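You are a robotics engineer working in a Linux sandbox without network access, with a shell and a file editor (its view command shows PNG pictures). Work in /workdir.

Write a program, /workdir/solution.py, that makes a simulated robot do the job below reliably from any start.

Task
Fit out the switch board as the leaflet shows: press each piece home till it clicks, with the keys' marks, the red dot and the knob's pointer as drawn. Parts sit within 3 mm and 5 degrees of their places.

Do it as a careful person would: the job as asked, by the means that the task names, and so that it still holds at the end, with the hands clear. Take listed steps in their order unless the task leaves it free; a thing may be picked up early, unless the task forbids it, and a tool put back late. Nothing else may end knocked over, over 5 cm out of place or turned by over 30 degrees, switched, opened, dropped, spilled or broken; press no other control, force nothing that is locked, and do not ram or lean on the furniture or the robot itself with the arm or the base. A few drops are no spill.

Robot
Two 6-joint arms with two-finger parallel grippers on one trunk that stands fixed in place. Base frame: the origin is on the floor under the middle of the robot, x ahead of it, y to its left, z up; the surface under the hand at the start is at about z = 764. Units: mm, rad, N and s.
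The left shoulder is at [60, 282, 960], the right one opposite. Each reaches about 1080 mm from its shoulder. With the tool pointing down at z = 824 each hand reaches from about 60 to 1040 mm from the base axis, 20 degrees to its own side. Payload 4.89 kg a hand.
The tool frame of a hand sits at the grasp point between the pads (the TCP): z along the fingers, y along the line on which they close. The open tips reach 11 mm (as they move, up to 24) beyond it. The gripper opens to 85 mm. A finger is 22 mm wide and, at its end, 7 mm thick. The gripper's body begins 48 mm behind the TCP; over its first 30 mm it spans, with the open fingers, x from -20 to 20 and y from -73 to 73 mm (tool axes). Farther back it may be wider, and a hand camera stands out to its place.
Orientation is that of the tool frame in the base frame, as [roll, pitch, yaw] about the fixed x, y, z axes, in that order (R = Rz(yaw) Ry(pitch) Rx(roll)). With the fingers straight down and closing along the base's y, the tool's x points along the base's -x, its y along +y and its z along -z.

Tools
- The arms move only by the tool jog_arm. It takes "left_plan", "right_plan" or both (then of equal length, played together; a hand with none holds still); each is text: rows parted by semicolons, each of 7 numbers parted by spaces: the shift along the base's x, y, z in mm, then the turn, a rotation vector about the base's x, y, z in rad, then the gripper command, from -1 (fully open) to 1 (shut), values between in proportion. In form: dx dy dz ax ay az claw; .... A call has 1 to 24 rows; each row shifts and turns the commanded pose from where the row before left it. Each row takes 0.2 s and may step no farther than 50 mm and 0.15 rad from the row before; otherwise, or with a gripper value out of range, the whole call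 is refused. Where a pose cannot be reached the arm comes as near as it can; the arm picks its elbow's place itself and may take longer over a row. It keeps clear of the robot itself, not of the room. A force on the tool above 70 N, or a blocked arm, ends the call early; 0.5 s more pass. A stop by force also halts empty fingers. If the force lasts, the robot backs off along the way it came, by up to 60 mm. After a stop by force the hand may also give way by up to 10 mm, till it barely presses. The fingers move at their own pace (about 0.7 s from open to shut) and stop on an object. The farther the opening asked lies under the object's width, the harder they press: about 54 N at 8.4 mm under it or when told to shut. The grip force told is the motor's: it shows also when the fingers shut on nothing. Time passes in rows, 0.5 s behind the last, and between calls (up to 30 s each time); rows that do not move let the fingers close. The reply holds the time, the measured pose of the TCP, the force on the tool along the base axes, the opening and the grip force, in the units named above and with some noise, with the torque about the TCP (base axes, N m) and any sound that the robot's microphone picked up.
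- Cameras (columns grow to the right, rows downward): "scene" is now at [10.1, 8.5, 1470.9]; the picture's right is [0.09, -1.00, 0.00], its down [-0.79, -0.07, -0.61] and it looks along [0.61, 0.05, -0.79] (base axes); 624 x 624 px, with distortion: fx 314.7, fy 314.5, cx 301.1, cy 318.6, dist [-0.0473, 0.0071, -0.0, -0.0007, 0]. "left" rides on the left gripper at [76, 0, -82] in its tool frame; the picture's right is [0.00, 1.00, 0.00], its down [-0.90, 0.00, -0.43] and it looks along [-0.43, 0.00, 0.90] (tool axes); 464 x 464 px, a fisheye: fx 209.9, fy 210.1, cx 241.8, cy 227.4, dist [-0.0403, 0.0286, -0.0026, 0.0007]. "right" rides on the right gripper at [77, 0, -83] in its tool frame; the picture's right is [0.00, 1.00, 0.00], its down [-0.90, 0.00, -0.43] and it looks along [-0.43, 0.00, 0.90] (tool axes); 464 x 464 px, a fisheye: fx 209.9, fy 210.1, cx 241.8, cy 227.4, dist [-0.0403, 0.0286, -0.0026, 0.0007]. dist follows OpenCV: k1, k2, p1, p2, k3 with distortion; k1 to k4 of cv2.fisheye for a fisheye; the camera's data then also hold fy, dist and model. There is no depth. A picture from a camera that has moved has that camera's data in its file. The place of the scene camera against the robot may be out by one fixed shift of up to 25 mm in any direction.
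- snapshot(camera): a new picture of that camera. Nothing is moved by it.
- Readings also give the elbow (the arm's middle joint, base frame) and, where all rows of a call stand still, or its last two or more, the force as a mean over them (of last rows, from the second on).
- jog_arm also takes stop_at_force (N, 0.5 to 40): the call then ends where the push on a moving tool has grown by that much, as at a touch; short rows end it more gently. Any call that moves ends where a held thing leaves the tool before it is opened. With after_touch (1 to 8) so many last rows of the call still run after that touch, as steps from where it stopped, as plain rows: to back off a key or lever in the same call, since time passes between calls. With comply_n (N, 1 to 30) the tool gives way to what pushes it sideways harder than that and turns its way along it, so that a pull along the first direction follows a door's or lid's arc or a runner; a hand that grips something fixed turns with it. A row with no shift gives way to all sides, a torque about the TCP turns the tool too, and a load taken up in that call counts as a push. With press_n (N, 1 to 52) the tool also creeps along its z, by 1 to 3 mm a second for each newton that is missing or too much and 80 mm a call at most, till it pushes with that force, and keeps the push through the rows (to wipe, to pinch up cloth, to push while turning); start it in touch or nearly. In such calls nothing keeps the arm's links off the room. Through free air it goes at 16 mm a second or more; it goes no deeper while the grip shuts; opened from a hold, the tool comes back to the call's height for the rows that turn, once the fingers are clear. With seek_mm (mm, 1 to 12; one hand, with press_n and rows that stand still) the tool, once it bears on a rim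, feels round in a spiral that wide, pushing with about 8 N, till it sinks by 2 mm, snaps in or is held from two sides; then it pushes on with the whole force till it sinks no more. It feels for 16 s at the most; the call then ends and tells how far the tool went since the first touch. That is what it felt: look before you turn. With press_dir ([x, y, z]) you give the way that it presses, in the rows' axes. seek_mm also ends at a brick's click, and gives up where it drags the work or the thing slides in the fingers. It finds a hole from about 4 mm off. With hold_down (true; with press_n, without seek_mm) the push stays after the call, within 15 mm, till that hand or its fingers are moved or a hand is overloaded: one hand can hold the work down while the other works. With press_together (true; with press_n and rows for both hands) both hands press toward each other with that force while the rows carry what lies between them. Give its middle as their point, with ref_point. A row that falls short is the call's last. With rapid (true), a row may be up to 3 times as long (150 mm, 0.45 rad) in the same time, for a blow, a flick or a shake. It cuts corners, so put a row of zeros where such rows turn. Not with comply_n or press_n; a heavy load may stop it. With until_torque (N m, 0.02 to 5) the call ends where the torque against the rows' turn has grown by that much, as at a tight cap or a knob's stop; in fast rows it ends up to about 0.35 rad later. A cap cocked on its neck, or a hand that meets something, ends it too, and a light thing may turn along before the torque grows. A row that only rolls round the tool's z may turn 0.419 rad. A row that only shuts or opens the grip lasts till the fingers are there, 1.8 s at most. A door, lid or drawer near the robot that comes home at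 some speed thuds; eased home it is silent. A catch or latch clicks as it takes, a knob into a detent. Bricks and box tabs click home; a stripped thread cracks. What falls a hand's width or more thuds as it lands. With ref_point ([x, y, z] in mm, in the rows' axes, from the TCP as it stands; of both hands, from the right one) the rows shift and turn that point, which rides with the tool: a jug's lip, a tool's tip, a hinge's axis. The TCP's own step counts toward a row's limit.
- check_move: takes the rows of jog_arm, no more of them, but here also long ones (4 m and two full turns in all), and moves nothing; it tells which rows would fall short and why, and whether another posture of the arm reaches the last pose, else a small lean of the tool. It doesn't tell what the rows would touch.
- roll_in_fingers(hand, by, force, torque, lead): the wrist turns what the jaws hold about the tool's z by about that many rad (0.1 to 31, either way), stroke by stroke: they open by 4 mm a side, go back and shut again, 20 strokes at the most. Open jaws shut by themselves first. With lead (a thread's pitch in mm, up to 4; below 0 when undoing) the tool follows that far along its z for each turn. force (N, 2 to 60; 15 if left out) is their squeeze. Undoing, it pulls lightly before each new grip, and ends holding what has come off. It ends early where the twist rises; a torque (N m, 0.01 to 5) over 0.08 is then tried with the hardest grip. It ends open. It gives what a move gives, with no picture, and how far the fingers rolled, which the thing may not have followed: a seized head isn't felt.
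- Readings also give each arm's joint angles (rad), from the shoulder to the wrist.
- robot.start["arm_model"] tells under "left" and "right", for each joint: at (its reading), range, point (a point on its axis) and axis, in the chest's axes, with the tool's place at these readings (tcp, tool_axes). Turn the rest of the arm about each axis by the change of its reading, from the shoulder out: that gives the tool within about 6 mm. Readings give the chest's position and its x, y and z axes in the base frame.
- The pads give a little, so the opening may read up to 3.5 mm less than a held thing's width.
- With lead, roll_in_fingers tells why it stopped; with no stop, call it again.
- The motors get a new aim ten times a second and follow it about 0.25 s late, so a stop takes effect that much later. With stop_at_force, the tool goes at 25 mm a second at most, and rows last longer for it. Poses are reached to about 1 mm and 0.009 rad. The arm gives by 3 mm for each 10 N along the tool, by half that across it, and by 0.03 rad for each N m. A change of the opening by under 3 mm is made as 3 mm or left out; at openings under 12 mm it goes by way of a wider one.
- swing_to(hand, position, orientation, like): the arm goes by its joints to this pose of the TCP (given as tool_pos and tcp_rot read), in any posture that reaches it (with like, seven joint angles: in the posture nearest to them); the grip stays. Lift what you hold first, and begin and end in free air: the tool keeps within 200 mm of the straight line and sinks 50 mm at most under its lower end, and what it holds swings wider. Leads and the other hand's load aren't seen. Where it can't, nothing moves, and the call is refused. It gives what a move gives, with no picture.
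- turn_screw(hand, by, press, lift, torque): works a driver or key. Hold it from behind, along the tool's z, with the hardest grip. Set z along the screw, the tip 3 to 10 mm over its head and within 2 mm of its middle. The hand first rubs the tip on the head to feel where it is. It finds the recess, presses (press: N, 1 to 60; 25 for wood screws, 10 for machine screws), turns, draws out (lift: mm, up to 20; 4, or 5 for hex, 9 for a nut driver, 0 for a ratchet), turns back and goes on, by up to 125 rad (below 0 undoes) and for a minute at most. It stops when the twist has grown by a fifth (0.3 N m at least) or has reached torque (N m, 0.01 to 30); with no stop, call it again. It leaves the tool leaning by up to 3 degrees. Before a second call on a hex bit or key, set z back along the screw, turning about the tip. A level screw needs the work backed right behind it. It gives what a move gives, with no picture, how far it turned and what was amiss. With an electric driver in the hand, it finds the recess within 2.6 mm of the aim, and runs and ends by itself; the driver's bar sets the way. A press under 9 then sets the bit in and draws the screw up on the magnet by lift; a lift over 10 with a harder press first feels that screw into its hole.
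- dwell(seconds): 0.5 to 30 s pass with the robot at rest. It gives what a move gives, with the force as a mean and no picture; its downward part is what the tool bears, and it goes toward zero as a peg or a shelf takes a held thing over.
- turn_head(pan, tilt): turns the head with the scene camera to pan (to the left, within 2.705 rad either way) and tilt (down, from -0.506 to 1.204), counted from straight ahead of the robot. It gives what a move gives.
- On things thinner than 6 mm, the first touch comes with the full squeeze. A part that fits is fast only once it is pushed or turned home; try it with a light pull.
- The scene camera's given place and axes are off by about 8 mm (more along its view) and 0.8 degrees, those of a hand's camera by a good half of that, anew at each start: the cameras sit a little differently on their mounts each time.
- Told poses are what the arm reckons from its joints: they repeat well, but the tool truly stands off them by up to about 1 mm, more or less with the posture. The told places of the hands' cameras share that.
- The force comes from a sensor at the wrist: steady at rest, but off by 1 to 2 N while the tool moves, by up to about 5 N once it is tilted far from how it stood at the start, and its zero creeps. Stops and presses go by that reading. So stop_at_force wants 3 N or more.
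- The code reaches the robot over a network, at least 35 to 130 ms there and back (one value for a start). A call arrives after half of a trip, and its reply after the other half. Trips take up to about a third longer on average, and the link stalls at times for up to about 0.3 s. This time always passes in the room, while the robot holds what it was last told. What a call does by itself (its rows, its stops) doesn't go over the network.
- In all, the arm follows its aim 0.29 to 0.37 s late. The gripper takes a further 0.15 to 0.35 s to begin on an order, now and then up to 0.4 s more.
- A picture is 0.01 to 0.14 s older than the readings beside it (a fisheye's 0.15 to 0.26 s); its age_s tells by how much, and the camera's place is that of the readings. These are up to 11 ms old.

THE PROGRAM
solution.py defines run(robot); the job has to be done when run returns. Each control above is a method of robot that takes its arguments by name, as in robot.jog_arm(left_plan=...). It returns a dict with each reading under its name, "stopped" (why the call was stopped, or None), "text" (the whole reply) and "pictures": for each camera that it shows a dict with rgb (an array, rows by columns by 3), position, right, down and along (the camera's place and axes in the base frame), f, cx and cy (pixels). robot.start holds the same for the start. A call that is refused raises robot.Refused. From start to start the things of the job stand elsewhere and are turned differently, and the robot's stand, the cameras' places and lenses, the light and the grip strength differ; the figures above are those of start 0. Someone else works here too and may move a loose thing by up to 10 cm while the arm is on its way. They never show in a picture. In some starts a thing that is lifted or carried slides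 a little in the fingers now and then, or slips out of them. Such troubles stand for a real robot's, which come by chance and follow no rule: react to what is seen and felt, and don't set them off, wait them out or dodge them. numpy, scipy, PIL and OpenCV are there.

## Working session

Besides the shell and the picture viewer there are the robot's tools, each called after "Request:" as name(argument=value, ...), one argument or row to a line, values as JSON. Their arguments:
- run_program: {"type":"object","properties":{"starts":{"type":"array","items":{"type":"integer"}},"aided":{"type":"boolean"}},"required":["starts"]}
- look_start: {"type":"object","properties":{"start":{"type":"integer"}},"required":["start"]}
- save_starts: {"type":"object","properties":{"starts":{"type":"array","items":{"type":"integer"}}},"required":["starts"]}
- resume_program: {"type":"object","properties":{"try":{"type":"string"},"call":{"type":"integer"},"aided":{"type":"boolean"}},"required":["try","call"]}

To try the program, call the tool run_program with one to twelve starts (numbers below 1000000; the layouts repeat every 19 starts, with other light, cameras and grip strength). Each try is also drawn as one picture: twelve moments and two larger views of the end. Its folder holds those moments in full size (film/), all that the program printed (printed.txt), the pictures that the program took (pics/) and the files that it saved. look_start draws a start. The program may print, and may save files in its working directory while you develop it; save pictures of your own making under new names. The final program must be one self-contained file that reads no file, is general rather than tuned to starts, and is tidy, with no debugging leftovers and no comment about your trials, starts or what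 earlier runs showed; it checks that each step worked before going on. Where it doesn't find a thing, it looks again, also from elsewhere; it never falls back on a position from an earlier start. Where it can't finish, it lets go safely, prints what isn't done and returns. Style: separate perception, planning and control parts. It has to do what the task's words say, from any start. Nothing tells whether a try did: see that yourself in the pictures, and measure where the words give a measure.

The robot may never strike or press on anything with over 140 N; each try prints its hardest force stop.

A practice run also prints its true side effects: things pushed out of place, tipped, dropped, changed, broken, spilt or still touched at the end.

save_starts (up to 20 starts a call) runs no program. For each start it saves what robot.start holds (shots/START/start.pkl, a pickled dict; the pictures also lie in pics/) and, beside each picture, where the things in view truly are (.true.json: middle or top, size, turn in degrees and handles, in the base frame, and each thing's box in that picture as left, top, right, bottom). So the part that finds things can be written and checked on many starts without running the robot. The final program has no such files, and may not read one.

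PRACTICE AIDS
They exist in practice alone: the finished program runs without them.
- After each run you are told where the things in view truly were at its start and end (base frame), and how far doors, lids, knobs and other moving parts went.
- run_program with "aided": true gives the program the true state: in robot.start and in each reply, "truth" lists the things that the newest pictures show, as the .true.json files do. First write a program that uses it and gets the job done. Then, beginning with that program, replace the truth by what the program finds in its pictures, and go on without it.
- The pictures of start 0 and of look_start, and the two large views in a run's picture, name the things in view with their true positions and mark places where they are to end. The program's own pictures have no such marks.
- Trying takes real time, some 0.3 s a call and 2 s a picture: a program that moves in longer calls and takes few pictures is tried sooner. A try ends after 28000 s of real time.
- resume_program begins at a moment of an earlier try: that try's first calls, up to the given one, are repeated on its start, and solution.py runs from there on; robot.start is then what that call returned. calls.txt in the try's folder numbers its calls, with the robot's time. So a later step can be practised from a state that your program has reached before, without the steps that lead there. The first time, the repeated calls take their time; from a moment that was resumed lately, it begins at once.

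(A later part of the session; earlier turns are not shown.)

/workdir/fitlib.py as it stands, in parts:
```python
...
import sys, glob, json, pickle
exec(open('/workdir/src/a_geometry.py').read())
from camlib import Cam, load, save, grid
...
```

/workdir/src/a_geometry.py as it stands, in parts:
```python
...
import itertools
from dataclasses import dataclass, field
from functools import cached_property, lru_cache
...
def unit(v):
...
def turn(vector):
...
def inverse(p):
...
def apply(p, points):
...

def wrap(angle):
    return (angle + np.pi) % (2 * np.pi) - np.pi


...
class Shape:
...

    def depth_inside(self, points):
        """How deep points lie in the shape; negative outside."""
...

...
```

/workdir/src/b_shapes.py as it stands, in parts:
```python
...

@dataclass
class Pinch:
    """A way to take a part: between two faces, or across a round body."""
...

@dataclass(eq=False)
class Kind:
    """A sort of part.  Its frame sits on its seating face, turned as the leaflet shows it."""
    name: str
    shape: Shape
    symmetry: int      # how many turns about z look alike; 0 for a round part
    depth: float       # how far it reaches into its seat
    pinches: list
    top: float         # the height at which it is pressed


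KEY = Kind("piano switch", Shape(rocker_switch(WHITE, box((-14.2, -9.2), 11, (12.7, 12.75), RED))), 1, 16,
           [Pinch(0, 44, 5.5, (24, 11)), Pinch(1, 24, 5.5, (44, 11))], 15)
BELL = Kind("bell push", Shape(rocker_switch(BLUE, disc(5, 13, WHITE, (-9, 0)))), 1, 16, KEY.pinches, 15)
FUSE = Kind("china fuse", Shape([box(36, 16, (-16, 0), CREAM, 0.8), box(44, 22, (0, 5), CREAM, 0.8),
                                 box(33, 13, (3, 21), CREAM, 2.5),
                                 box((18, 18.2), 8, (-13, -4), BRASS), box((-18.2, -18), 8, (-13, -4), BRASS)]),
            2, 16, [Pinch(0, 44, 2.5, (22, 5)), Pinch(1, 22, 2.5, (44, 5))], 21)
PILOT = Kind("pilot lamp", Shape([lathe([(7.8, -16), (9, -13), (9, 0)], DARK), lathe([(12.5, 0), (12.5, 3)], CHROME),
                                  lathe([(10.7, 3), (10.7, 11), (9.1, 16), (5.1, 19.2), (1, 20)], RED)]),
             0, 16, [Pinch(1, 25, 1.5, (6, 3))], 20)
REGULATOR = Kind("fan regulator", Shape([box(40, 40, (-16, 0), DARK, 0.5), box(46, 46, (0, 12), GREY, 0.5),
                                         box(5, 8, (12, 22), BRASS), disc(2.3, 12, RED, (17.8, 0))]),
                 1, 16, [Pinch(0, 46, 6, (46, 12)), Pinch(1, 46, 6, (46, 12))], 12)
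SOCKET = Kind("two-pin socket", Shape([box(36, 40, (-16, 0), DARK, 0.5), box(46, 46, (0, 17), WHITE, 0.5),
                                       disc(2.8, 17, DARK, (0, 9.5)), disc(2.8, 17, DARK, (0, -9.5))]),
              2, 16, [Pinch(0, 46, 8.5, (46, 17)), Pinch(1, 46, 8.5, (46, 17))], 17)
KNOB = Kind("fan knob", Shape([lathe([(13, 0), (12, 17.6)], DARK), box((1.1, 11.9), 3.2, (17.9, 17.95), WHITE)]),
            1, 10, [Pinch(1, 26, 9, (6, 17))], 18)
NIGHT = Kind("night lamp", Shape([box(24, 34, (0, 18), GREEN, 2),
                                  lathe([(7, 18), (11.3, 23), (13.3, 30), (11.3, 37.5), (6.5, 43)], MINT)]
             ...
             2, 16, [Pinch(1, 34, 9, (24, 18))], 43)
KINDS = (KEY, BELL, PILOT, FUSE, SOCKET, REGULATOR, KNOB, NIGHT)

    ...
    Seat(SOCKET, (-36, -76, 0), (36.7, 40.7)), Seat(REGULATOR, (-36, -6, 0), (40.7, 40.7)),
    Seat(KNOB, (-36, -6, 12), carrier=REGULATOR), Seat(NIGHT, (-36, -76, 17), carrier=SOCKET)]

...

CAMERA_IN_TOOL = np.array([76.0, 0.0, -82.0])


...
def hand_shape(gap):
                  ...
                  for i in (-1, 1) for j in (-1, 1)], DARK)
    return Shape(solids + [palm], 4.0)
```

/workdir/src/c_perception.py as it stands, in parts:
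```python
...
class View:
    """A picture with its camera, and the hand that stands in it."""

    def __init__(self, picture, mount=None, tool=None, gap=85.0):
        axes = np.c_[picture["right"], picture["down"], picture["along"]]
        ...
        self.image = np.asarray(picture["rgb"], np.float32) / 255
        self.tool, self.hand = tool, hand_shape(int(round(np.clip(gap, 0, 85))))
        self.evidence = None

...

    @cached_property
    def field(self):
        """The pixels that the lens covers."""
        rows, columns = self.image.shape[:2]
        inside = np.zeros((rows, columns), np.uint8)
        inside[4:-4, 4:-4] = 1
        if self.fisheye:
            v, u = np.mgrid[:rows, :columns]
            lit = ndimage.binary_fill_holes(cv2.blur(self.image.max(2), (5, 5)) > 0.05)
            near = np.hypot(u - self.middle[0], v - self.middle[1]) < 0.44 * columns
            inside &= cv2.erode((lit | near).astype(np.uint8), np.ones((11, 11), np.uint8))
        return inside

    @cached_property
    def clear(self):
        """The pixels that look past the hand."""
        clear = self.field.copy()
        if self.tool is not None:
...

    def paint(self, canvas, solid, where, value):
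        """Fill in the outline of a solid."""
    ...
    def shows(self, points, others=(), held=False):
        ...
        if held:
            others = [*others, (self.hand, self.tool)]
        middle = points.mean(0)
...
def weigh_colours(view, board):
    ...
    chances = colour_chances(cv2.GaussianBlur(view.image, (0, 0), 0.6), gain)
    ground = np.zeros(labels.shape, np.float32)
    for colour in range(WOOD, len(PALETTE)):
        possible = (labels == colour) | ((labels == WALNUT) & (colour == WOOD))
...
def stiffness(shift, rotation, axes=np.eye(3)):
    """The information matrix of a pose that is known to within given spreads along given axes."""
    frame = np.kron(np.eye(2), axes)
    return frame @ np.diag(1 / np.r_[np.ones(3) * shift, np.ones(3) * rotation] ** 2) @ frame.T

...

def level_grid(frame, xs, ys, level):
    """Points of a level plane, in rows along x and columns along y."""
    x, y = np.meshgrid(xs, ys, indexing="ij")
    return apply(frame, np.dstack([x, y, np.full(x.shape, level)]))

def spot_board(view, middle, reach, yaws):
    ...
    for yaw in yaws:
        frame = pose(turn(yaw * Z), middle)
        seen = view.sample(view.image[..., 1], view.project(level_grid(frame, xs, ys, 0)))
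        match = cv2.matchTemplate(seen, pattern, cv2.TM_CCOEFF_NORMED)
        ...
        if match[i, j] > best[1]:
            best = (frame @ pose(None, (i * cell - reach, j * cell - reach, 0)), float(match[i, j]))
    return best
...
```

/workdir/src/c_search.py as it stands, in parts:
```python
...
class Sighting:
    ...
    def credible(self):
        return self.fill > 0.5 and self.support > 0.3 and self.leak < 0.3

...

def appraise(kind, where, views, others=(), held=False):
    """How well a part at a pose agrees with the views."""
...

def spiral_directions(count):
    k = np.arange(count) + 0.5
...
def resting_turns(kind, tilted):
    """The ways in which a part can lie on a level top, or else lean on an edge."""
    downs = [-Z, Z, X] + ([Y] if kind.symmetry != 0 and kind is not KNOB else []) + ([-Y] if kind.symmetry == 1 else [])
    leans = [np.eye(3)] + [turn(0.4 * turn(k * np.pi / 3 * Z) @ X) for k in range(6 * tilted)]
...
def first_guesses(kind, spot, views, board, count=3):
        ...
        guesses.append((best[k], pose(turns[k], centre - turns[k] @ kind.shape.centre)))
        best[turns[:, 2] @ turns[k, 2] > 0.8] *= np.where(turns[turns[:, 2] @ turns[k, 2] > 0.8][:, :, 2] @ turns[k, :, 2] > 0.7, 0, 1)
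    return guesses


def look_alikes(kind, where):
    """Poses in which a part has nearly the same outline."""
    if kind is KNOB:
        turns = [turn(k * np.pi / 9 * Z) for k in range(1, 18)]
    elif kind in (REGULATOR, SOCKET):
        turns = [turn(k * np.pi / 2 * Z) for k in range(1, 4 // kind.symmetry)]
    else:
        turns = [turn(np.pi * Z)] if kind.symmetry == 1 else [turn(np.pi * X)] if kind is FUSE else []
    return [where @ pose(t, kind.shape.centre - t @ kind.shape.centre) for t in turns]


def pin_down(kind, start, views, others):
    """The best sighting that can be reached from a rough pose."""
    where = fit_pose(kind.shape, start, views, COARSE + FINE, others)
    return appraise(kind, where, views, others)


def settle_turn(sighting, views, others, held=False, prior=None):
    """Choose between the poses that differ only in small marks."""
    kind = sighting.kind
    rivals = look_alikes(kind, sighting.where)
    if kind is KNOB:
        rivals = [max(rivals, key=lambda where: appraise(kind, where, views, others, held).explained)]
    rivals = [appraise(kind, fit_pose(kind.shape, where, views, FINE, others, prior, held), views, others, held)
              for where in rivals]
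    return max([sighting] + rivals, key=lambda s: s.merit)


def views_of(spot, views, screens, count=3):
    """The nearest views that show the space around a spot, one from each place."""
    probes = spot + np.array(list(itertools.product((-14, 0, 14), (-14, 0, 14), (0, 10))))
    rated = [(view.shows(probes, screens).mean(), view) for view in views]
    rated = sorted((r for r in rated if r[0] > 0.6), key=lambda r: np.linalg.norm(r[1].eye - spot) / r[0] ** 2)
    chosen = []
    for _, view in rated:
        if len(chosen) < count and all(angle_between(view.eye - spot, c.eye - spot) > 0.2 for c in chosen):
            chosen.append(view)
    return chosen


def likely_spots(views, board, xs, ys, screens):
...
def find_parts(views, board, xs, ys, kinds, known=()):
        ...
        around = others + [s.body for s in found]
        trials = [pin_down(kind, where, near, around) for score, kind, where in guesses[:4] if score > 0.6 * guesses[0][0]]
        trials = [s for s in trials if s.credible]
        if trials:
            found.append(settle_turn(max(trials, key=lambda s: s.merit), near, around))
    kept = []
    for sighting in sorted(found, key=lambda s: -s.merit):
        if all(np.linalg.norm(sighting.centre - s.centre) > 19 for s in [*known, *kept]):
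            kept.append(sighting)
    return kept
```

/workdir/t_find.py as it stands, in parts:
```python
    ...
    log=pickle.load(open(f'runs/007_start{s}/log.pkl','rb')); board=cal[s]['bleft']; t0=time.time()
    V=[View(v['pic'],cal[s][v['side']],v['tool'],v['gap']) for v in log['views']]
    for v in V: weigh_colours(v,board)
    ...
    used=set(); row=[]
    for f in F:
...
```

View /workdir/pics/a.png

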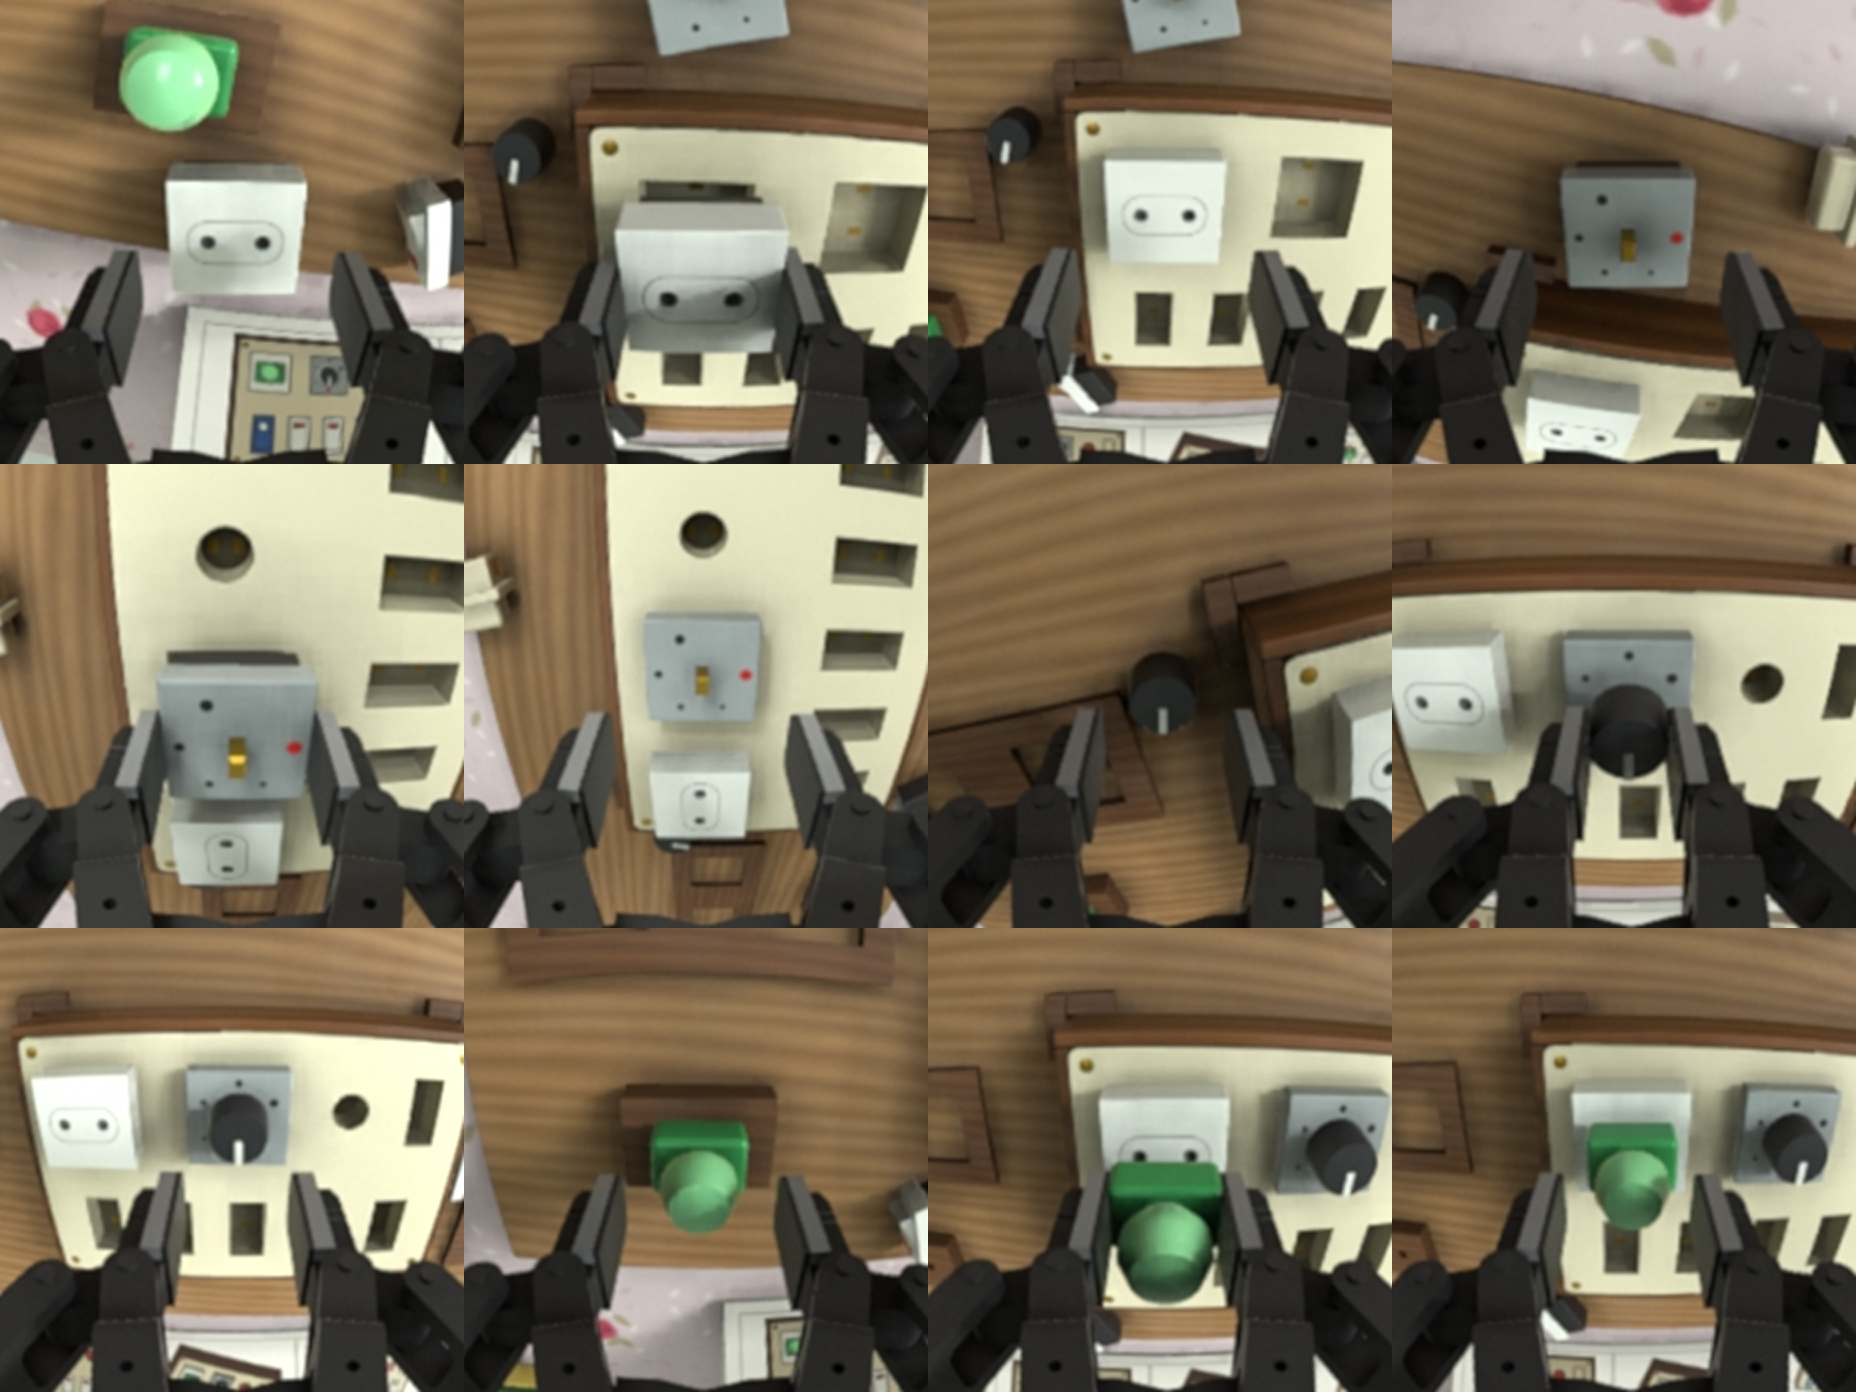

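```bash
cd /workdir
python3 - <<'EOF'
s=open('src/b_shapes.py').read()
a=s.index('@dataclass\nclass Pinch'); b=s.index('KINDS = (')
s=s[:a]+'''@dataclass(eq=False)
class Kind:
    """A sort of part.  Its frame sits on its seating face, turned as the leaflet shows it."""
    name: str
    shape: Shape
    symmetry: int            # how many turns about z look alike; 0 if all do
    depth: float = 16.0      # how far it goes from first touching its seat
    round: bool = False


KEY = Kind("piano switch", Shape(rocker_switch(WHITE, box((-14.2, -9.2), 11, (12.7, 12.75), RED))), 1)
BELL = Kind("bell push", Shape(rocker_switch(BLUE, disc(5, 13, WHITE, (-9, 0)))), 1)
FUSE = Kind("china fuse", Shape([
    box(36, 16, (-16, 0), CREAM, 0.8), box(44, 22, (0, 5), CREAM, 0.8), box(33, 13, (3, 21), CREAM, 2.5),
    box((18, 18.2), 8, (-13, -4), BRASS), box((-18.2, -18), 8, (-13, -4), BRASS)]), 2)
PILOT = Kind("pilot lamp", Shape([
    lathe([(7.8, -16), (9, -13), (9, 0)], DARK), lathe([(12.5, 0), (12.5, 3)], CHROME),
    lathe([(10.7, 3), (10.7, 11), (9.1, 16), (5.1, 19.2), (1, 20)], RED)]), 0, round=True)
REGULATOR = Kind("fan regulator", Shape([
    box(40, 40, (-16, 0), DARK, 0.5), box(46, 46, (0, 11), GREY, 0.5),
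    box(5, 8, (11, 22), BRASS), disc(2.3, 11, RED, (17.8, 0))]), 1)
SOCKET = Kind("two-pin socket", Shape([
    box(36, 40, (-16, 0), DARK, 0.5), box(46, 46, (0, 17), WHITE, 0.5),
    disc(2.8, 17, DARK, (0, 9.5)), disc(2.8, 17, DARK, (0, -9.5))]), 2)
KNOB = Kind("fan knob", Shape([
    lathe([(13, 0), (12.3, 17.6)], DARK), box((1.1, 11.9), 3.2, (17.9, 17.95), WHITE)]), 1, 11.0, round=True)
NIGHT = Kind("night lamp", Shape([
    box(24, 34, (0, 18), GREEN, 2), lathe([(7, 18), (11.3, 23), (13.3, 30), (11.3, 38), (6.5, 44)], MINT),
    *[lathe([(1, -15), (2.4, -12), (2.4, 0)], BRASS, (0, y), 10) for y in (-9.5, 9.5)]]), 2, 15.0)
'''+s[b:]
s=s.replace('Seat(KNOB, (-36, -6, 12)','Seat(KNOB, (-36, -6, 11)')
s=s.replace('''
CAMERA_IN_TOOL =''','''LEAFLET = wedge([(185, TABLE_LEVEL), (320, 220), (400, 220), (400, TABLE_LEVEL)], 660, WHITE)
SURROUNDINGS = Shape([box(2000, 2000, (-200, TABLE_LEVEL), CLOTH), LEAFLET, *FURNITURE])
# Beside the parts board lie tools and cloths, which the hands had better keep away from.
SIDELINES = Shape([box(700, ys, (TABLE_LEVEL, 25), CLOTH) for ys in ((-900, -400), (400, 900))])

CAMERA_IN_TOOL =''')
s=s.replace('''    return Shape(solids + [palm], 4.0)
''','''    return Shape(solids + [palm], 4.0)


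WRIST = Shape([lathe([(42, -280), (42, -95)], DARK, sides=10), box((30, 94), 48, (-116, -78), DARK),
               box((-58, -30), 60, (-122, -78), DARK)], 12.0)


@lru_cache(maxsize=None)
def hand_points(gap):
    """Points all over the gripper, its camera and the wrist, at an opening in whole mm."""
    gripper = hand_shape(gap)
    near = gripper.skin[:, 2] > finger_reach(gap) - 25
    return np.vstack([gripper.skin[near], gripper.skin[~near][::4], gripper.corners, WRIST.skin]).astype(np.float32)


def whole(gap):
    return int(round(np.clip(gap, 0, 85)))
''')
s=s.replace("PAD_PLACEHOLDER","")
open('src/b_shapes.py','w').write(s)

s=open('src/a_geometry.py').read()
s=s.replace('''    def depth_inside(self, points):''','''    @cached_property
    def skin(self):
        """Points on the faces and the edges."""
        samples, _, radius = self.edges
        return np.vstack([self.surface[0], samples[:, 0] + radius[:, None] * unit(samples[:, 2] + samples[:, 3])])

    def depth_inside(self, points):''')
s=s.replace('from dataclasses import dataclass, field','from dataclasses import dataclass')
s=s.replace('''def wrap(angle):''','''def distance_between(a, b):
    """How far two poses lie apart, and the angle between them."""
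    step = offset_between(a, b)
    return np.linalg.norm(step[:3]), np.linalg.norm(step[3:])


def frame(y, z):
    """The rotation with a given z axis and its y axis as near as can be to a given one."""
    x = unit(np.cross(y, z))
    return np.c_[x, np.cross(unit(z), x), unit(z)]


def wrap(angle):''')
open('src/a_geometry.py','w').write(s)

s=open('src/c_perception.py').read()
s=s.replace('''    """A picture with its camera, and the hand that stands in it."""

    def __init__(self, picture, mount=None, tool=None, gap=85.0):''','''    """A picture with its camera, and the grippers that may stand in it as (shape, pose) pairs, its own first."""

    def __init__(self, picture, mount=None, hands=()):''')
s=s.replace('''        self.tool, self.hand = tool, hand_shape(int(round(np.clip(gap, 0, 85))))
''','''        self.hands = list(hands)
''')
a=s.index('    @cached_property\n    def clear'); b=s.index('    def paint(')
s=s[:a]+'''    @cached_property
    def covered(self):
        """The pixels on or next to a gripper."""
        covered = np.zeros_like(self.field)
        for shape, tool in self.hands:
            for solid in shape.solids:
                if ((apply(tool, solid.points) - self.eye) @ self.pose[:3, 2]).min() > 0:
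                    self.paint(covered, solid, tool, 1)
        if self.hands:
            covered[int(self.middle[1] + 0.62 * self.focal[1]):] = 1
        return cv2.dilate(covered, np.ones((9, 9), np.uint8))

    @cached_property
    def clear(self):
        return self.field * (1 - self.covered)

'''+s[b:]
s=s.replace("others = [*others, (self.hand, self.tool)]","others = [*others, *self.hands]")
s=s.replace("    ground = np.zeros(labels.shape, np.float32)\n","    ground = chances[DARK] * view.covered\n")
s=s.replace('''def level_grid(frame, xs''','''def level_grid(where, xs''').replace("return apply(frame, np.dstack","return apply(where, np.dstack")
s=s.replace('''        frame = pose(turn(yaw * Z), middle)''','''        around = pose(turn(yaw * Z), middle)''').replace("level_grid(frame, xs, ys, 0)","level_grid(around, xs, ys, 0)").replace("best = (frame @ pose","best = (around @ pose")
s=s.replace('''    frame = np.kron(np.eye(2), axes)
    return frame @ np.diag(1 / np.r_[np.ones(3) * shift, np.ones(3) * rotation] ** 2) @ frame.T''','''    both = np.kron(np.eye(2), axes)
    return both @ np.diag(1 / np.r_[np.ones(3) * shift, np.ones(3) * rotation] ** 2) @ both.T''')
s+='''

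def track_board(view, board, others):
    """The board's pose as one view shows it; the box has a little play between its corner blocks."""
    prior = (board, stiffness((1.0, 1.0, 0.05), (0.0005, 0.0005, 0.004)))
    where = fit_pose(COVER, board, [view], WIDE[2:], others, prior)
    support, count = edge_support(COVER, where, [view], others)
    return where if support > 0.4 and count > 60 and distance_between(where, board)[0] < 4 else board
'''
open('src/c_perception.py','w').write(s)

s=open('src/c_search.py').read()
s=s.replace("return self.fill > 0.5 and self.support > 0.3 and self.leak < 0.3","return self.fill > 0.5 and self.support > 0.33 and self.leak < 0.2")
s=s.replace("([Y] if kind.symmetry != 0 and kind is not KNOB else []) + ([-Y] if kind.symmetry == 1 else [])","([] if kind.round else [Y]) + ([-Y, -X] if kind.symmetry == 1 else [])")
a=s.index('def look_alikes'); b=s.index('def views_of')
s=s[:a]+'''def look_alikes(kind, where):
    """Poses in which a part has nearly the same outline."""
    if kind is KNOB:
        turns = [flip @ turn(k * np.pi / 12 * Z) for flip in (np.eye(3), turn(np.pi * X)) for k in range(24)]
    elif kind in (REGULATOR, SOCKET):
        turns = [turn(k * np.pi / 2 * Z) for k in range(1, 4 // kind.symmetry)]
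    else:
        turns = [turn(np.pi * Z)] if kind.symmetry == 1 else [turn(np.pi * X)] if kind is FUSE else []
    return [where @ pose(t, kind.shape.centre - t @ kind.shape.centre) for t in turns]


def pin_down(kind, start, views, others, stages=COARSE + FINE, spread=None, held=False):
    """The sighting that is reached from a rough pose; a spread is the stiffness that ties it to that pose."""
    prior = None if spread is None else (start, spread)
    return appraise(kind, fit_pose(kind.shape, start, views, stages, others, prior, held), views, others, held)


def settle_turn(sighting, views, others, spread=None, held=False, doubt=0.0):
    """Choose between the poses that differ only in small marks; a rival has to win by a share called doubt."""
    kind = sighting.kind
    rivals = look_alikes(kind, sighting.where)
    if len(rivals) > 3:
        rivals = [max(rivals, key=lambda where: colour_tally(kind, where, views, others, held)[0])]
    rivals = [pin_down(kind, where, views, others, FINE, spread, held) for where in rivals]
    best = max(rivals, key=lambda s: s.merit, default=sighting)
    return best if best.merit > sighting.merit + doubt * abs(sighting.merit) else sighting


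def levelled(sighting):
    """Take out a lean that is too small to be real."""
    rotation = sighting.where[:3, :3]
    axis = rotation[:, np.abs(rotation[2]).argmax()]
    axis = axis * np.sign(axis[2])
    if angle_between(axis, Z) < 0.05:
        rotation = levelling(axis) @ rotation
        sighting.where = pose(rotation, sighting.centre - rotation @ sighting.kind.shape.centre)
    return sighting


def overlaps(sighting, bodies):
    """Whether a sighting claims much of the room that other things take up."""
    points = apply(sighting.where, sighting.kind.shape.surface[0][::8])
    return any((shape.depth_inside(apply(inverse(where), points)) > 1.5).mean() > 0.12 for shape, where in bodies)


'''+s[b:]
a=s.index('def appraise'); b=s.index('def spiral_directions')
s=s[:a]+'''def colour_tally(kind, where, views, others, held):
    """The colour evidence over all that a part shows, and the area of that."""
    total, area = 0.0, 1e-6
    for view in views:
        points, colours, areas = kind.shape.visible_surface(apply(inverse(where), view.eye))
        seen = view.shows(apply(where, points), others, held)
        total += areas[seen] @ evidence_at(view, colours[seen], apply(where, points[seen]))
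        area += areas[seen].sum()
    return total, area


def appraise(kind, where, views, others=(), held=False):
    """How well a part at a pose agrees with the views."""
    total, area = colour_tally(kind, where, views, others, held)
    leaks = [[]]
    for view in views:
        eye = apply(inverse(where), view.eye)
        points, _, out, _ = kind.shape.visible_edges(eye)
        inner, beyond = kind.shape.colour_along(points - out, eye), points + 3 * out
        rim = (inner >= 0) & (kind.shape.colour_along(beyond, eye) < 0) & view.shows(apply(where, beyond), others, held)
        leaks.append(evidence_at(view, inner[rim], apply(where, beyond[rim])) > 0.5)
    leaks = np.concatenate(leaks)
    return Sighting(kind, where, total / len(views), total / area,
                    edge_support(kind.shape, where, views, others, held)[0], leaks.sum() / max(len(leaks), 1))


'''+s[b:]
s=s.replace('''        best[turns[:, 2] @ turns[k, 2] > 0.8] *= np.where(turns[turns[:, 2] @ turns[k, 2] > 0.8][:, :, 2] @ turns[k, :, 2] > 0.7, 0, 1)
''','''        best[(turns[:, 2] @ turns[k, 2] > 0.8) & (turns[:, :, 2] @ turns[k, :, 2] > 0.7)] = 0
''')
a=s.index('        trials = [pin_down(kind, where, near, around)')
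s=s[:a]+'''        trials = [pin_down(kind, where, near, around)
                  for score, kind, where in guesses[:4] if score > 0.6 * guesses[0][0]]
        if trials:
            best = settle_turn(max(trials, key=lambda s: s.merit), near, around)
            if best.credible:
                found.append(levelled(best))
    kept = []
    for sighting in sorted(found, key=lambda s: -s.merit):
        if not overlaps(sighting, [s.body for s in [*known, *kept]]):
            kept.append(sighting)
    return kept


def find_held(kind, expected, tool, views, others):
    """A part between the jaws: where it is expected, unless the views show that it has slid."""
    axes = tool[:3, :3]
    tight = stiffness((0.8, 0.5, 0.5), (0.008, 0.015, 0.008), axes)
    loose = stiffness((4.0, 1.0, 4.0), (0.04, 0.2, 0.04), axes)
    centre = apply(expected, kind.shape.centre)
    turns = np.array([turn(angle * axes[:, 1]) @ expected[:3, :3] for angle in np.arange(-0.6, 0.61, 0.1)])
    steps = np.arange(-12, 12.1, 1.5)
    shifts = np.array([x * axes[:, 0] + z * axes[:, 2] for x in steps for z in steps])
    scores = template_scores(kind, turns, np.tile(centre, (len(turns), 1)), shifts, views)
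    k, j = np.unravel_index(scores.argmax(), scores.shape)
    guess = pose(turns[k], centre + shifts[j] - turns[k] @ kind.shape.centre)
    steady = pin_down(kind, expected, views, others, FINE, tight, True)
    slid = max((pin_down(kind, start, views, others, COARSE[2:] + FINE, loose, True) for start in (expected, guess)),
               key=lambda s: s.merit)
    best = slid if slid.merit > steady.merit + 0.06 * abs(steady.merit) else steady
    return settle_turn(best, views, others, tight, True, doubt=0.03)
'''
open('src/c_search.py','w').write(s)
EOF
cat > src/e_planning.py <<'EOF'


# ----- room ------------------------------------------------------------------

def clearance(points, bodies, enough=12.0):
    """The least distance from some points to some (shape, pose) pairs, up to a distance that is enough."""
    least = enough
    for shape, where in bodies:
        local = apply(inverse(where), points)
        near = local[((local > shape.corners.min(0) - enough) & (local < shape.corners.max(0) + enough)).all(1)]
        if len(near):
            least = min(least, -shape.depth_inside(near.astype(np.float32)).max())
    return least


def hand_clearance(tool, gap, bodies):
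    return clearance(apply(tool, hand_points(whole(gap))), bodies)


def backed(tool, distance):
    """A tool pose drawn back along its fingers."""
    return shifted(tool, -distance * tool[:3, 2])


class Bench:
    """What is known of the board and the parts."""

    def __init__(self, board):
        self.board = board
        self.loose = []
        self.filled = []

    def seat_pose(self, seat):
        return self.board @ pose(None, seat.position)

    @property
    def fitted(self):
        return [Sighting(seat.kind, self.seat_pose(seat)) for seat in self.filled]

    @property
    def wanted(self):
        return [kind for kind in KINDS if any(s.kind is kind and s not in self.filled for s in SEATS)]

    def screens(self, without=None):
        """What may hide a part from a camera."""
        return [(FIXTURE, self.board)] + [s.body for s in self.fitted + self.loose if s is not without]

    def obstacles(self, without=None):
        return [(SURROUNDINGS, self.board)] + self.screens(without)[1:]

    @property
    def safe_level(self):
        """The height above which a hand and its load move freely."""
        tops = [apply(s.where, s.kind.shape.corners)[:, 2].max() for s in self.fitted + self.loose]
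        return max([self.board[2, 3] + 22] + tops) + 18

    def drawn_back(self, tool, load=0.0):
        """A tool pose drawn back till the tips, and a load that hangs so far below them, are at the safe level."""
        lowest = apply(tool, hand_points(30))[:, 2].min() - load
        return backed(tool, max(self.safe_level - lowest, 0) / -tool[2, 2])


# ----- holds -----------------------------------------------------------------

PAD = 11.0    # half the width of a finger
HALF_TURN = pose(turn(np.pi * Z))


@dataclass(eq=False)
class Hold:
    """A way in which the jaws hold a part."""
    kind: Kind
    grip: np.ndarray          # the tool's pose in the part's frame
    width: float
    firmness: float = 1.0     # 0 to 1
    skew: float = 0.0         # the angle between the pads and the faces that they meet

    @property
    def flipped(self):
        return Hold(self.kind, self.grip @ HALF_TURN, self.width, self.firmness, self.skew)

    @property
    def lean(self):
        """How far the tool leans when the part stands upright."""
        return angle_between(self.grip[:3, 2], -Z)


def span_under_pads(points, sides, tips, margin=0.0):
    """How far points, in the tool's axes, reach toward each pad, for pads at each side shift and tip depth."""
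    under = (np.abs(points[:, 0] - sides[:, None]) < PAD + margin) & (points[:, 2] < tips[:, None] + margin)
    return np.where(under, points[:, 1], 99).min(1), np.where(under, points[:, 1], -99).max(1)


def width_in(kind, grip):
    """The opening at which jaws at a pose in a part's frame come to rest on it."""
    points = apply(inverse(grip), kind.shape.skin)
    low, high = span_under_pads(points, np.zeros(1), np.array([finger_reach(30)]), -0.5)
    return max(float(high[0] - low[0]), 0.0)


def holds_along(kind, rotation, sides, skew=0.0):
    """The sound holds for a tool turned by a rotation in the part's frame and shifted sideways by given amounts."""
    shape = kind.shape
    skin = ((shape.skin - shape.centre) @ rotation).astype(np.float32)
    first, last = skin[:, 2].min(), skin[:, 2].max()
    sides, tips = np.array(list(itertools.product(sides, np.arange(first + 4, min(last + 2, first + 44), 1.5)))).T
    spans, wider = span_under_pads(skin, sides, tips), span_under_pads(skin, sides, tips, 2.0)
    widths = spans[1] - spans[0]
    firmness = 1.0 * ((widths > 8) & (widths < 70) & (wider[1] - spans[1] < 1) & (spans[0] - wider[0] < 1))
    points, normals, areas, _ = shape.surface
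    points, normals, middles = (points - shape.centre) @ rotation, normals @ rotation, []
    for sign, reach in zip((-1, 1), spans):
        facing = sign * normals[:, 1] > 0.85
        across, out, deep = points[facing].T
        under = (np.abs(across - sides[:, None]) < PAD - 1) & (deep < tips[:, None] - 0.5)
        touch = under * areas[facing] * np.exp(-np.abs(out - reach[:, None]) / (0.5 + 6 * skew)) + 1e-9
        area = touch.sum(1) + 1e-9
        middle = np.array([touch @ across, touch @ deep]) / area
        overlap = tips - middle[1] + 1.7 * np.sqrt(np.maximum(touch @ deep ** 2 / area - middle[1] ** 2, 0))
        firmness *= np.sqrt(np.sqrt(np.minimum(area / 180, 1)) * np.clip(overlap / 11, 0, 1)
                            * np.clip(1 - 0.03 * np.abs(middle[0] - sides), 0, 1))
        middles.append(middle)
    firmness *= np.clip(1 - 3 * np.linalg.norm(middles[1] - middles[0], axis=0) / np.maximum(widths, 1), 0, 1)
    return [Hold(kind, pose(rotation, shape.centre + rotation @ (sides[i], (spans[0][i] + spans[1][i]) / 2,
                                                                 tips[i] - finger_reach(widths[i]))),
                 float(widths[i]), float(firmness[i]), skew)
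            for i in np.argsort(-firmness, kind="stable") if firmness[i] > 0.15]


def tip_corners(hold):
    """The corners of the finger tips in the part's frame."""
    return apply(hold.grip, [(x, y * (hold.width / 2 + 8), finger_reach(hold.width))
                             for x in (-PAD, PAD) for y in (-1, 1)])


def varied(holds, apart, count):
    """The firmest holds that lie apart from each other."""
    chosen = []
    for hold in holds:
        if len(chosen) < count and all(np.linalg.norm(hold.grip[:3, 3] - c.grip[:3, 3]) > apart for c in chosen):
            chosen.append(hold)
    return chosen


def closing_axes(kind):
    return [turn(k * np.pi / 6 * Z) @ X for k in range(6)] if kind.round else [X, Y]


@lru_cache(maxsize=None)
def top_holds(kind):
    """The holds from straight above with which a part can be pressed home."""
    holds = []
    for closing in closing_axes(kind):
        high = [h for h in holds_along(kind, frame(closing, -Z), [0.0]) if tip_corners(h)[:, 2].min() > 1.9]
        holds += varied(high, 1.0, 8)
    return sorted(holds + [h.flipped for h in holds], key=lambda h: -h.firmness)


@lru_cache(maxsize=None)
def side_holds(kind):
    """The holds from a side, through which a part that is held from below can be turned over."""
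    holds = []
    for closing in closing_axes(kind)[::3 if kind.round else 1]:
        for sign in (-1, 1):
            holds += varied(holds_along(kind, frame(closing, sign * np.cross(Z, closing)), np.arange(-24, 25, 3.0)), 7, 4)
    return sorted(holds + [h.flipped for h in holds], key=lambda h: -h.firmness)


# ----- from the table to the seat --------------------------------------------

@dataclass
class Move:
    """A planned step: the arm, the hold that it takes, its tool's pose, its opening before, and the cost."""
    arm: Kinematics
    hold: Hold
    tool: np.ndarray
    opening: float
    cost: float
    giver_tool: np.ndarray = None


def tightness(room):
    """The cost of having only so much room."""
    return 0.15 * max(0.0, 4.5 - room) ** 1.5


class Planner:
    """Finds the steps that bring a part into one seat."""

    def __init__(self, bench, arms, seat):
        self.bench, self.arms, self.seat = bench, arms, seat
        self.known = {}

    def other(self, arm):
        return self.arms[1] if arm is self.arms[0] else self.arms[0]

    def insertion(self, arm, hold, short=0.0):
        """The tool's pose when the held part is home, if the hand gets there, or to so many mm short of it."""
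        if (arm, hold, short) not in self.known:
            self.known[arm, hold, short] = min(self.insertions(arm, hold, short), key=lambda m: m.cost, default=None)
        return self.known[arm, hold, short]

    def insertions(self, arm, hold, short):
        if hold.lean > 0.45 or hold.skew > 0.06:
            return
        home, turns = self.bench.seat_pose(self.seat), hold.kind.symmetry or 12
        for k in range(turns):
            tool = home @ pose(turn(2 * np.pi * k / turns * Z)) @ hold.grip
            joints = [arm.joints_for(shifted(tool, height * Z)) for height in (0, 75)]
            if all(j is not None for j in joints):
                end, bodies = shifted(tool, short * Z), self.bench.obstacles()
                room = min(hand_clearance(end, hold.width, bodies), hand_clearance(end, hold.width + 6, bodies[1:]))
                beside = hand_clearance(end, hold.width + 6, bodies[1:])
                if room > 0.8:
                    yield Move(arm, hold, tool, hold.width + 6, 2.5 * hold.lean + tightness(beside)
                               + 0.02 * abs(joints[0][5]) - 0.8 * np.log(hold.firmness))

    def meeting(self, giver, held, taken):
        """A pose of the part in front of the board at which one arm has one hold and the other arm the other."""
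        taker = self.other(giver)
        first, second = held.grip[:3, 2], taken.grip[:3, 2]
        leftward = (second - first) * (1 if giver is self.arms[0] else -1)
        upright = frame(leftward, -first - second).T
        spot = apply(self.bench.board, (-240, 0, 0))
        for lift, yaw, pitch in itertools.product((0, 40), (0, 0.35, -0.35), (0, -0.25)):
            rotation = turn(yaw * Z) @ turn(pitch * Y) @ upright
            centre = np.array([spot[0], 0.4 * spot[1], self.bench.safe_level + 10 + lift])
            where = pose(rotation, centre - rotation @ held.kind.shape.centre)
            tools = [(arm, backed(where @ hold.grip, back)) for arm, hold in ((giver, held), (taker, taken))
                     for back in (0, 60)]
            if all(arm.joints_for(tool, 0.25) is not None and tool[2, 2] < -0.42 for arm, tool in tools):
                return where
        return None

    def hand_over(self, giver, held, again=True):
        """The cheapest way for the other arm to take a part so that it can go on to its seat."""
        taker, best = self.other(giver), None
        from_below = held.lean > 2.2
        if from_below and not again:
            return None
        for hold in side_holds(held.kind) if from_below else top_holds(held.kind):
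            if not 0.95 < angle_between(held.grip[:3, 2], hold.grip[:3, 2]) < 2.15:
                continue
            if best is not None and 1 - 0.8 * np.log(hold.firmness) > best.cost:
                break
            room = self.room_between(held, hold)
            if room < 1.8:
                continue
            onward = self.hand_over(taker, hold, False) if from_below else self.insertion(taker, hold)
            where = onward and self.meeting(giver, held, hold)
            if where is not None:
                facing = -hold.grip[:3, 0] @ held.grip[:3, 2]
                cost = 1 + onward.cost + tightness(room) + 0.15 * (1 - facing) - from_below * np.log(hold.firmness)
                if best is None or cost < best.cost:
                    best = Move(taker, hold, where @ hold.grip, hold.width + 12, cost, where @ held.grip)
        return best

    @staticmethod
    def room_between(held, taken):
        """How near two hands come as one closes on a part and the other lets go of it."""
        room = 12.0
        for given_gap, taken_gap, back in ((0, 12, 0), (10, 0, 0), (0, 12, 25)):
            giver = [(hand_shape(whole(held.width + given_gap)), held.grip), (WRIST, held.grip)]
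            room = min(room, hand_clearance(backed(taken.grip, back), taken.width + taken_gap, giver))
            if room < 1.8:
                break
        return room

    def tool_turns(self, where, kind):
        """Rotations of the tool with which to reach down for a part, each with its skew."""
        rotation = where[:3, :3]
        closings = [rotation @ axis for axis in closing_axes(kind)]
        if kind.round and abs(rotation[2, 2]) < 0.97:
            closings = [unit(np.cross(Z, rotation[:, 2]))] + (closings if abs(rotation[2, 2]) > 0.7 else [])
        outward = unit((where[:3, 3] - apply(self.bench.board, (-700, 0, 0))) * (1, 1, 0))
        turns = []
        for closing in (c for c in closings if abs(c[2]) < 0.62):
            square = frame(closing, -Z + closing * closing[2])
            approaches = [axis * -np.sign(axis[2]) for axis in rotation.T if abs(axis @ closing) < 0.01]
            approaches += [turn(angle * closing) @ square[:, 2] for angle in (0, 0.25, -0.25, 0.5, -0.5)]
            approaches += [unit(lean * outward - Z) for lean in (0, 0.15, 0.3)]
            for approach in approaches:
                candidate, skew = frame(closing, approach), abs(np.arcsin(approach @ closing))
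                if approach[2] < -0.78 and skew < 0.5 and all(
                        np.linalg.norm(candidate - known) > 0.08 for known, _ in turns):
                    turns.append((candidate, skew))
        return turns

    def pick_holds(self, sighting):
        """Holds on a loose part that keep the tips off what it lies on."""
        where, kind, holds = sighting.where, sighting.kind, []
        under = [(SURROUNDINGS, self.bench.board)]
        for rotation, skew in self.tool_turns(where, kind):
            found = holds_along(kind, where[:3, :3].T @ rotation, np.arange(-27, 28, 1.5), skew)
            if found:
                corners = apply(inverse(under[0][1]) @ where, np.vstack([tip_corners(h) for h in found]))
                free = -SURROUNDINGS.depth_inside(corners).reshape(-1, 4).max(1)
                holds += varied([h for h, room in zip(found, free) if room > 2.5], 3.5, 14)
        if where[2, 2] > 0.75:
            holds += top_holds(kind)[::2]
        return holds

    def pick(self, sighting, preferred=None):
        """The cheapest way to take up a loose part; a preferred move's arm and turn get a discount."""
        options = []
        for hold in self.pick_holds(sighting):
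            for turned, arm in itertools.product((hold, hold.flipped), self.arms):
                tool = sighting.where @ turned.grip
                cost = (0.8 * angle_between(tool[:3, 2], -Z) + 4 * hold.skew - 0.8 * np.log(hold.firmness)
                        + 0.0005 * np.linalg.norm(tool[:3, 3] - arm.points[0]))
                if preferred is not None:
                    cost += 0.25 * (arm is not preferred.arm) + 0.25 * (distance_between(tool, preferred.tool)[1] > 0.5)
                options.append((cost + (1 if hold.lean > 0.45 else 2.5 * hold.lean), Move(arm, turned, tool, 0, cost)))
        best, bodies = None, self.bench.obstacles(sighting)
        for least, move in sorted(options, key=lambda option: option[0]):
            if best is not None and least + 0.05 > best.cost:
                break
            if self.fits_around(move, sighting, bodies) and (best is None or move.cost + 1 * (move.hold.lean > 0.45) < best.cost):
                onward = self.insertion(move.arm, move.hold) or self.hand_over(move.arm, move.hold)
                move.cost += 4.0 if onward is None else onward.cost
                if best is None or move.cost < best.cost:
                    best = move
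        return best

    def fits_around(self, move, sighting, bodies):
        """Whether a pick is in reach and has room; sets its opening and adds the cost of a tight fit."""
        tool, width = move.tool, move.hold.width
        if any(move.arm.joints_for(t) is None for t in (tool, self.bench.drawn_back(shifted(tool, 20 * Z), 30))):
            return False
        if hand_clearance(tool, width, bodies) < 1.5:
            return False
        costs = {}
        for spare in (14, 10, 6):
            room = min(hand_clearance(backed(tool, back), width + spare, bodies + [sighting.body]) for back in (0, 25))
            if room > 1.5:
                costs[spare] = tightness(room) + 0.02 * (14 - spare)
            if room > 3:
                break
        if not costs:
            return False
        spare = min(costs, key=costs.get)
        move.opening = width + spare
        move.cost += costs[spare] + 2.0 * (hand_clearance(tool, move.opening, [(SIDELINES, self.bench.board)]) < 0)
        return True


def resting_place(bench, arm, hold):
    """The tool's pose with which a held part comes to lie on a free bit of the table in front of the board."""
    shape = hold.kind.shape
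    downs = sorted(np.r_[np.eye(3), -np.eye(3)], key=lambda d: -d @ hold.grip[:3, 2])
    down = downs[1] if hold.kind is NIGHT and downs[0][2] < 0 and hold.lean > 0.7 else downs[0]
    flat = levelling(down, -Z)
    flat = turn(signed_angle(flat @ hold.grip[:3, 0], -X, Z) * Z) @ flat
    for y, x, yaw in itertools.product((0, 70, -70, 140, -140), (-235, -290), (0, 1.5, -1.5)):
        rotation = turn(yaw * Z) @ flat
        spot = apply(bench.board, (x, y, TABLE_LEVEL))
        where = pose(rotation, spot - (rotation @ shape.centre) * (1, 1, 0) - (shape.corners @ rotation[2]).min() * Z)
        if all(np.linalg.norm((s.centre - spot)[:2]) > 80 for s in bench.loose) and \
                arm.joints_for(where @ hold.grip) is not None:
            return where @ hold.grip
    return None


def viewpoints(bench, arm, tool, spot):
    """Two reachable tool poses beside a given one, from which the camera sees a spot from different sides."""
    around = [shifted(tool, 55 * turn(k * np.pi / 4 * Z) @ X) for k in range(8)] + [tool]
    eyes = [(t, apply(t, CAMERA_IN_TOOL)) for t in around if arm.joints_for(t) is not None
            and hand_clearance(t, 85, bench.obstacles()) > 10 and apply(inverse(t), spot)[0] > -20]
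    board = inverse(bench.board)
    eyes = [(t, eye) for t, eye in eyes if not BOX.hides(apply(board, [spot]), apply(board, eye))[0]] or eyes
    pairs = list(itertools.combinations(eyes, 2))
    if not pairs:
        return [tool]
    best = max(pairs, key=lambda pair: np.linalg.norm(pair[0][1] - pair[1][1])
               - 0.4 * sum(np.linalg.norm((eye - spot)[:2]) for _, eye in pair))
    return [t for t, _ in best]


def overview(arm, eye, lowest):
    """A reachable tool pose that has the camera look down from a place, or from as near to it as can be."""
    for lean in (0, 0.15, 0.3, 0.45):
        rotation = turn(-lean * Y) @ DOWN
        tool = pose(rotation, eye - 60 * lean * X - rotation @ CAMERA_IN_TOOL)
        tool[2, 3] = max(tool[2, 3], lowest)
        if arm.joints_for(tool) is not None:
            return tool
    return None
EOF
cat > dev.py <<'EOF'
import os; os.environ['OMP_NUM_THREADS']=os.environ['OPENBLAS_NUM_THREADS']='1'
import glob, json, pickle, time, sys
for f in sorted(glob.glob('/workdir/src/[a-f]*.py')): exec(compile(open(f).read(),f,'exec'))
np.set_printoptions(suppress=True,precision=2,linewidth=200,legacy='1.25')
from camlib import save, grid
RUNS=[19,21,22,23,26,27,30,32,35,36]; KN={k.name:k for k in KINDS}
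def crop(view,p,size=75,n=200,draw=()):
    p=np.array(p,float); z=unit(p-view.eye); x=unit(view.pose[:3,0]-z*(z@view.pose[:3,0])); y=np.cross(z,x)
    t=(np.arange(n)+.5)*size/n-size/2
    im=(np.clip(view.sample(view.image,view.project(p+t[None,:,None]*x+t[:,None,None]*y),cv2.INTER_CUBIC),0,1)*255).astype(np.uint8).copy()
    for shape,T in draw:
        P=apply(T,shape.visible_edges(apply(inverse(T),view.eye))[0]); d=P-view.eye; Q=view.eye+d*(np.linalg.norm(p-view.eye)/(d@z))[:,None]-p
        for q in Q: cv2.circle(im,(int(((q@x+size/2)*n/size-.5)*16),int(((q@y+size/2)*n/size-.5)*16)),10,(255,0,255),-1,cv2.LINE_AA,4)
    return im
EOF
sed -i "s/View(v\['pic'\],cal\[s\]\[v\['side'\]\],v\['tool'\],v\['gap'\])/View(v['pic'],cal[s][v['side']],[(hand_shape(whole(v['gap'])),v['tool'])])/" t_find.py
cat >> t_find.py <<'EOF'
EOF
sed -i "s/^    used=set(); row=\[\]/    used=set(); row=[]; pickle.dump((board,[(f.kind.name,f.where) for f in F]),open(f'found{s}.pkl','wb'))/" t_find.py
(python3 t_find.py 19 21 22 23 26 > /tmp/o1 2>&1 &  python3 t_find.py 27 30 32 35 36; wait; cat /tmp/o1)
```

```text
start 27 10 2.0 11.7
   ok  fan knob [-131. -166.  -31.] [0.5 0.1 0.2] 3 0 m533 fill0.87 sup0.66 leak0.00
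   MISS china fuse [-207.   12.  -37.] 90
start 30 11 1.9 15.0
   ok  piano switch [161. -48. -30.] [ 0.5  0.6 -1.4] 89 90 m1573 fill1.59 sup0.66 leak0.19
   BAD china fuse [-111.   81.  -28.] [-0.9 -1.3  1.3] 98 90 m1424 fill1.73 sup0.53 leak0.08
   ok  pilot lamp [-107.  241.  -22.] [-1.9  0.6  0.4] 3 0 m433 fill0.88 sup0.66 leak0.04
start 32 11 1.8 8.7
   BAD fan knob [-169.  -85.  -36.] [ 1.8 -0.4 -3.9] 152 34 m809 fill1.54 sup0.59 leak0.01
start 35 11 1.6 9.4
   ok  bell push [-173.  258.  -30.] [-0.4 -0.   0.1] 87 92 m673 fill0.67 sup0.59 leak0.01
   ok  pilot lamp [-105.  240.  -20.] [-0.4 -0.1  1.7] 5 0 m451 fill0.91 sup0.67 leak0.06
start 36 12 1.6 13.2
   ok  piano switch [ 157. -120.  -27.] [-0.5 -1.7  1.4] 84 90 m1169 fill1.48 sup0.50 leak0.16
   BAD fan knob [ -72. -163.  -35.] [ 0.3 -3.7 -3.3] 3 0 m775 fill1.29 sup0.70 leak0.00
   ok  china fuse [-229.  154.  -38.] [ 0.4 -0.6 -0.7] 95 90 m650 fill0.63 sup0.70 leak0.00
   BAD two-pin socket [197. 200. -20.] [56.7 40.8  7.9] 116 90 m557 fill0.80 sup0.41 leak0.16
start 19 11 2.0 11.8
start 21 11 2.0 12.7
   ok  night lamp [-125.  -96.  -28.] [0.4 0.6 0.3] 86 88 m1430 fill1.57 sup0.49 leak0.00
   ok  china fuse [-139.   59.  -29.] [ 0.7 -0.4  0.5] 90 90 m1311 fill1.73 sup0.44 leak0.01
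   BAD fan knob [-130. -282.  -34.] [ 1.3  0.4 -2. ] 8 0 m488 fill0.94 sup0.62 leak0.00
start 22 11 1.9 10.5
start 23 11 1.7 10.7
start 26 11 1.6 7.4
   BAD fan knob [-172. -157.  -36.] [ 1.4 -0.8 -1.6] 152 26 m740 fill1.31 sup0.63 leak0.00
   ok  pilot lamp [-220.  219.  -35.] [-1.2 -1.9  0.4] 97 100 m429 fill0.87 sup0.52 leak0.07
```

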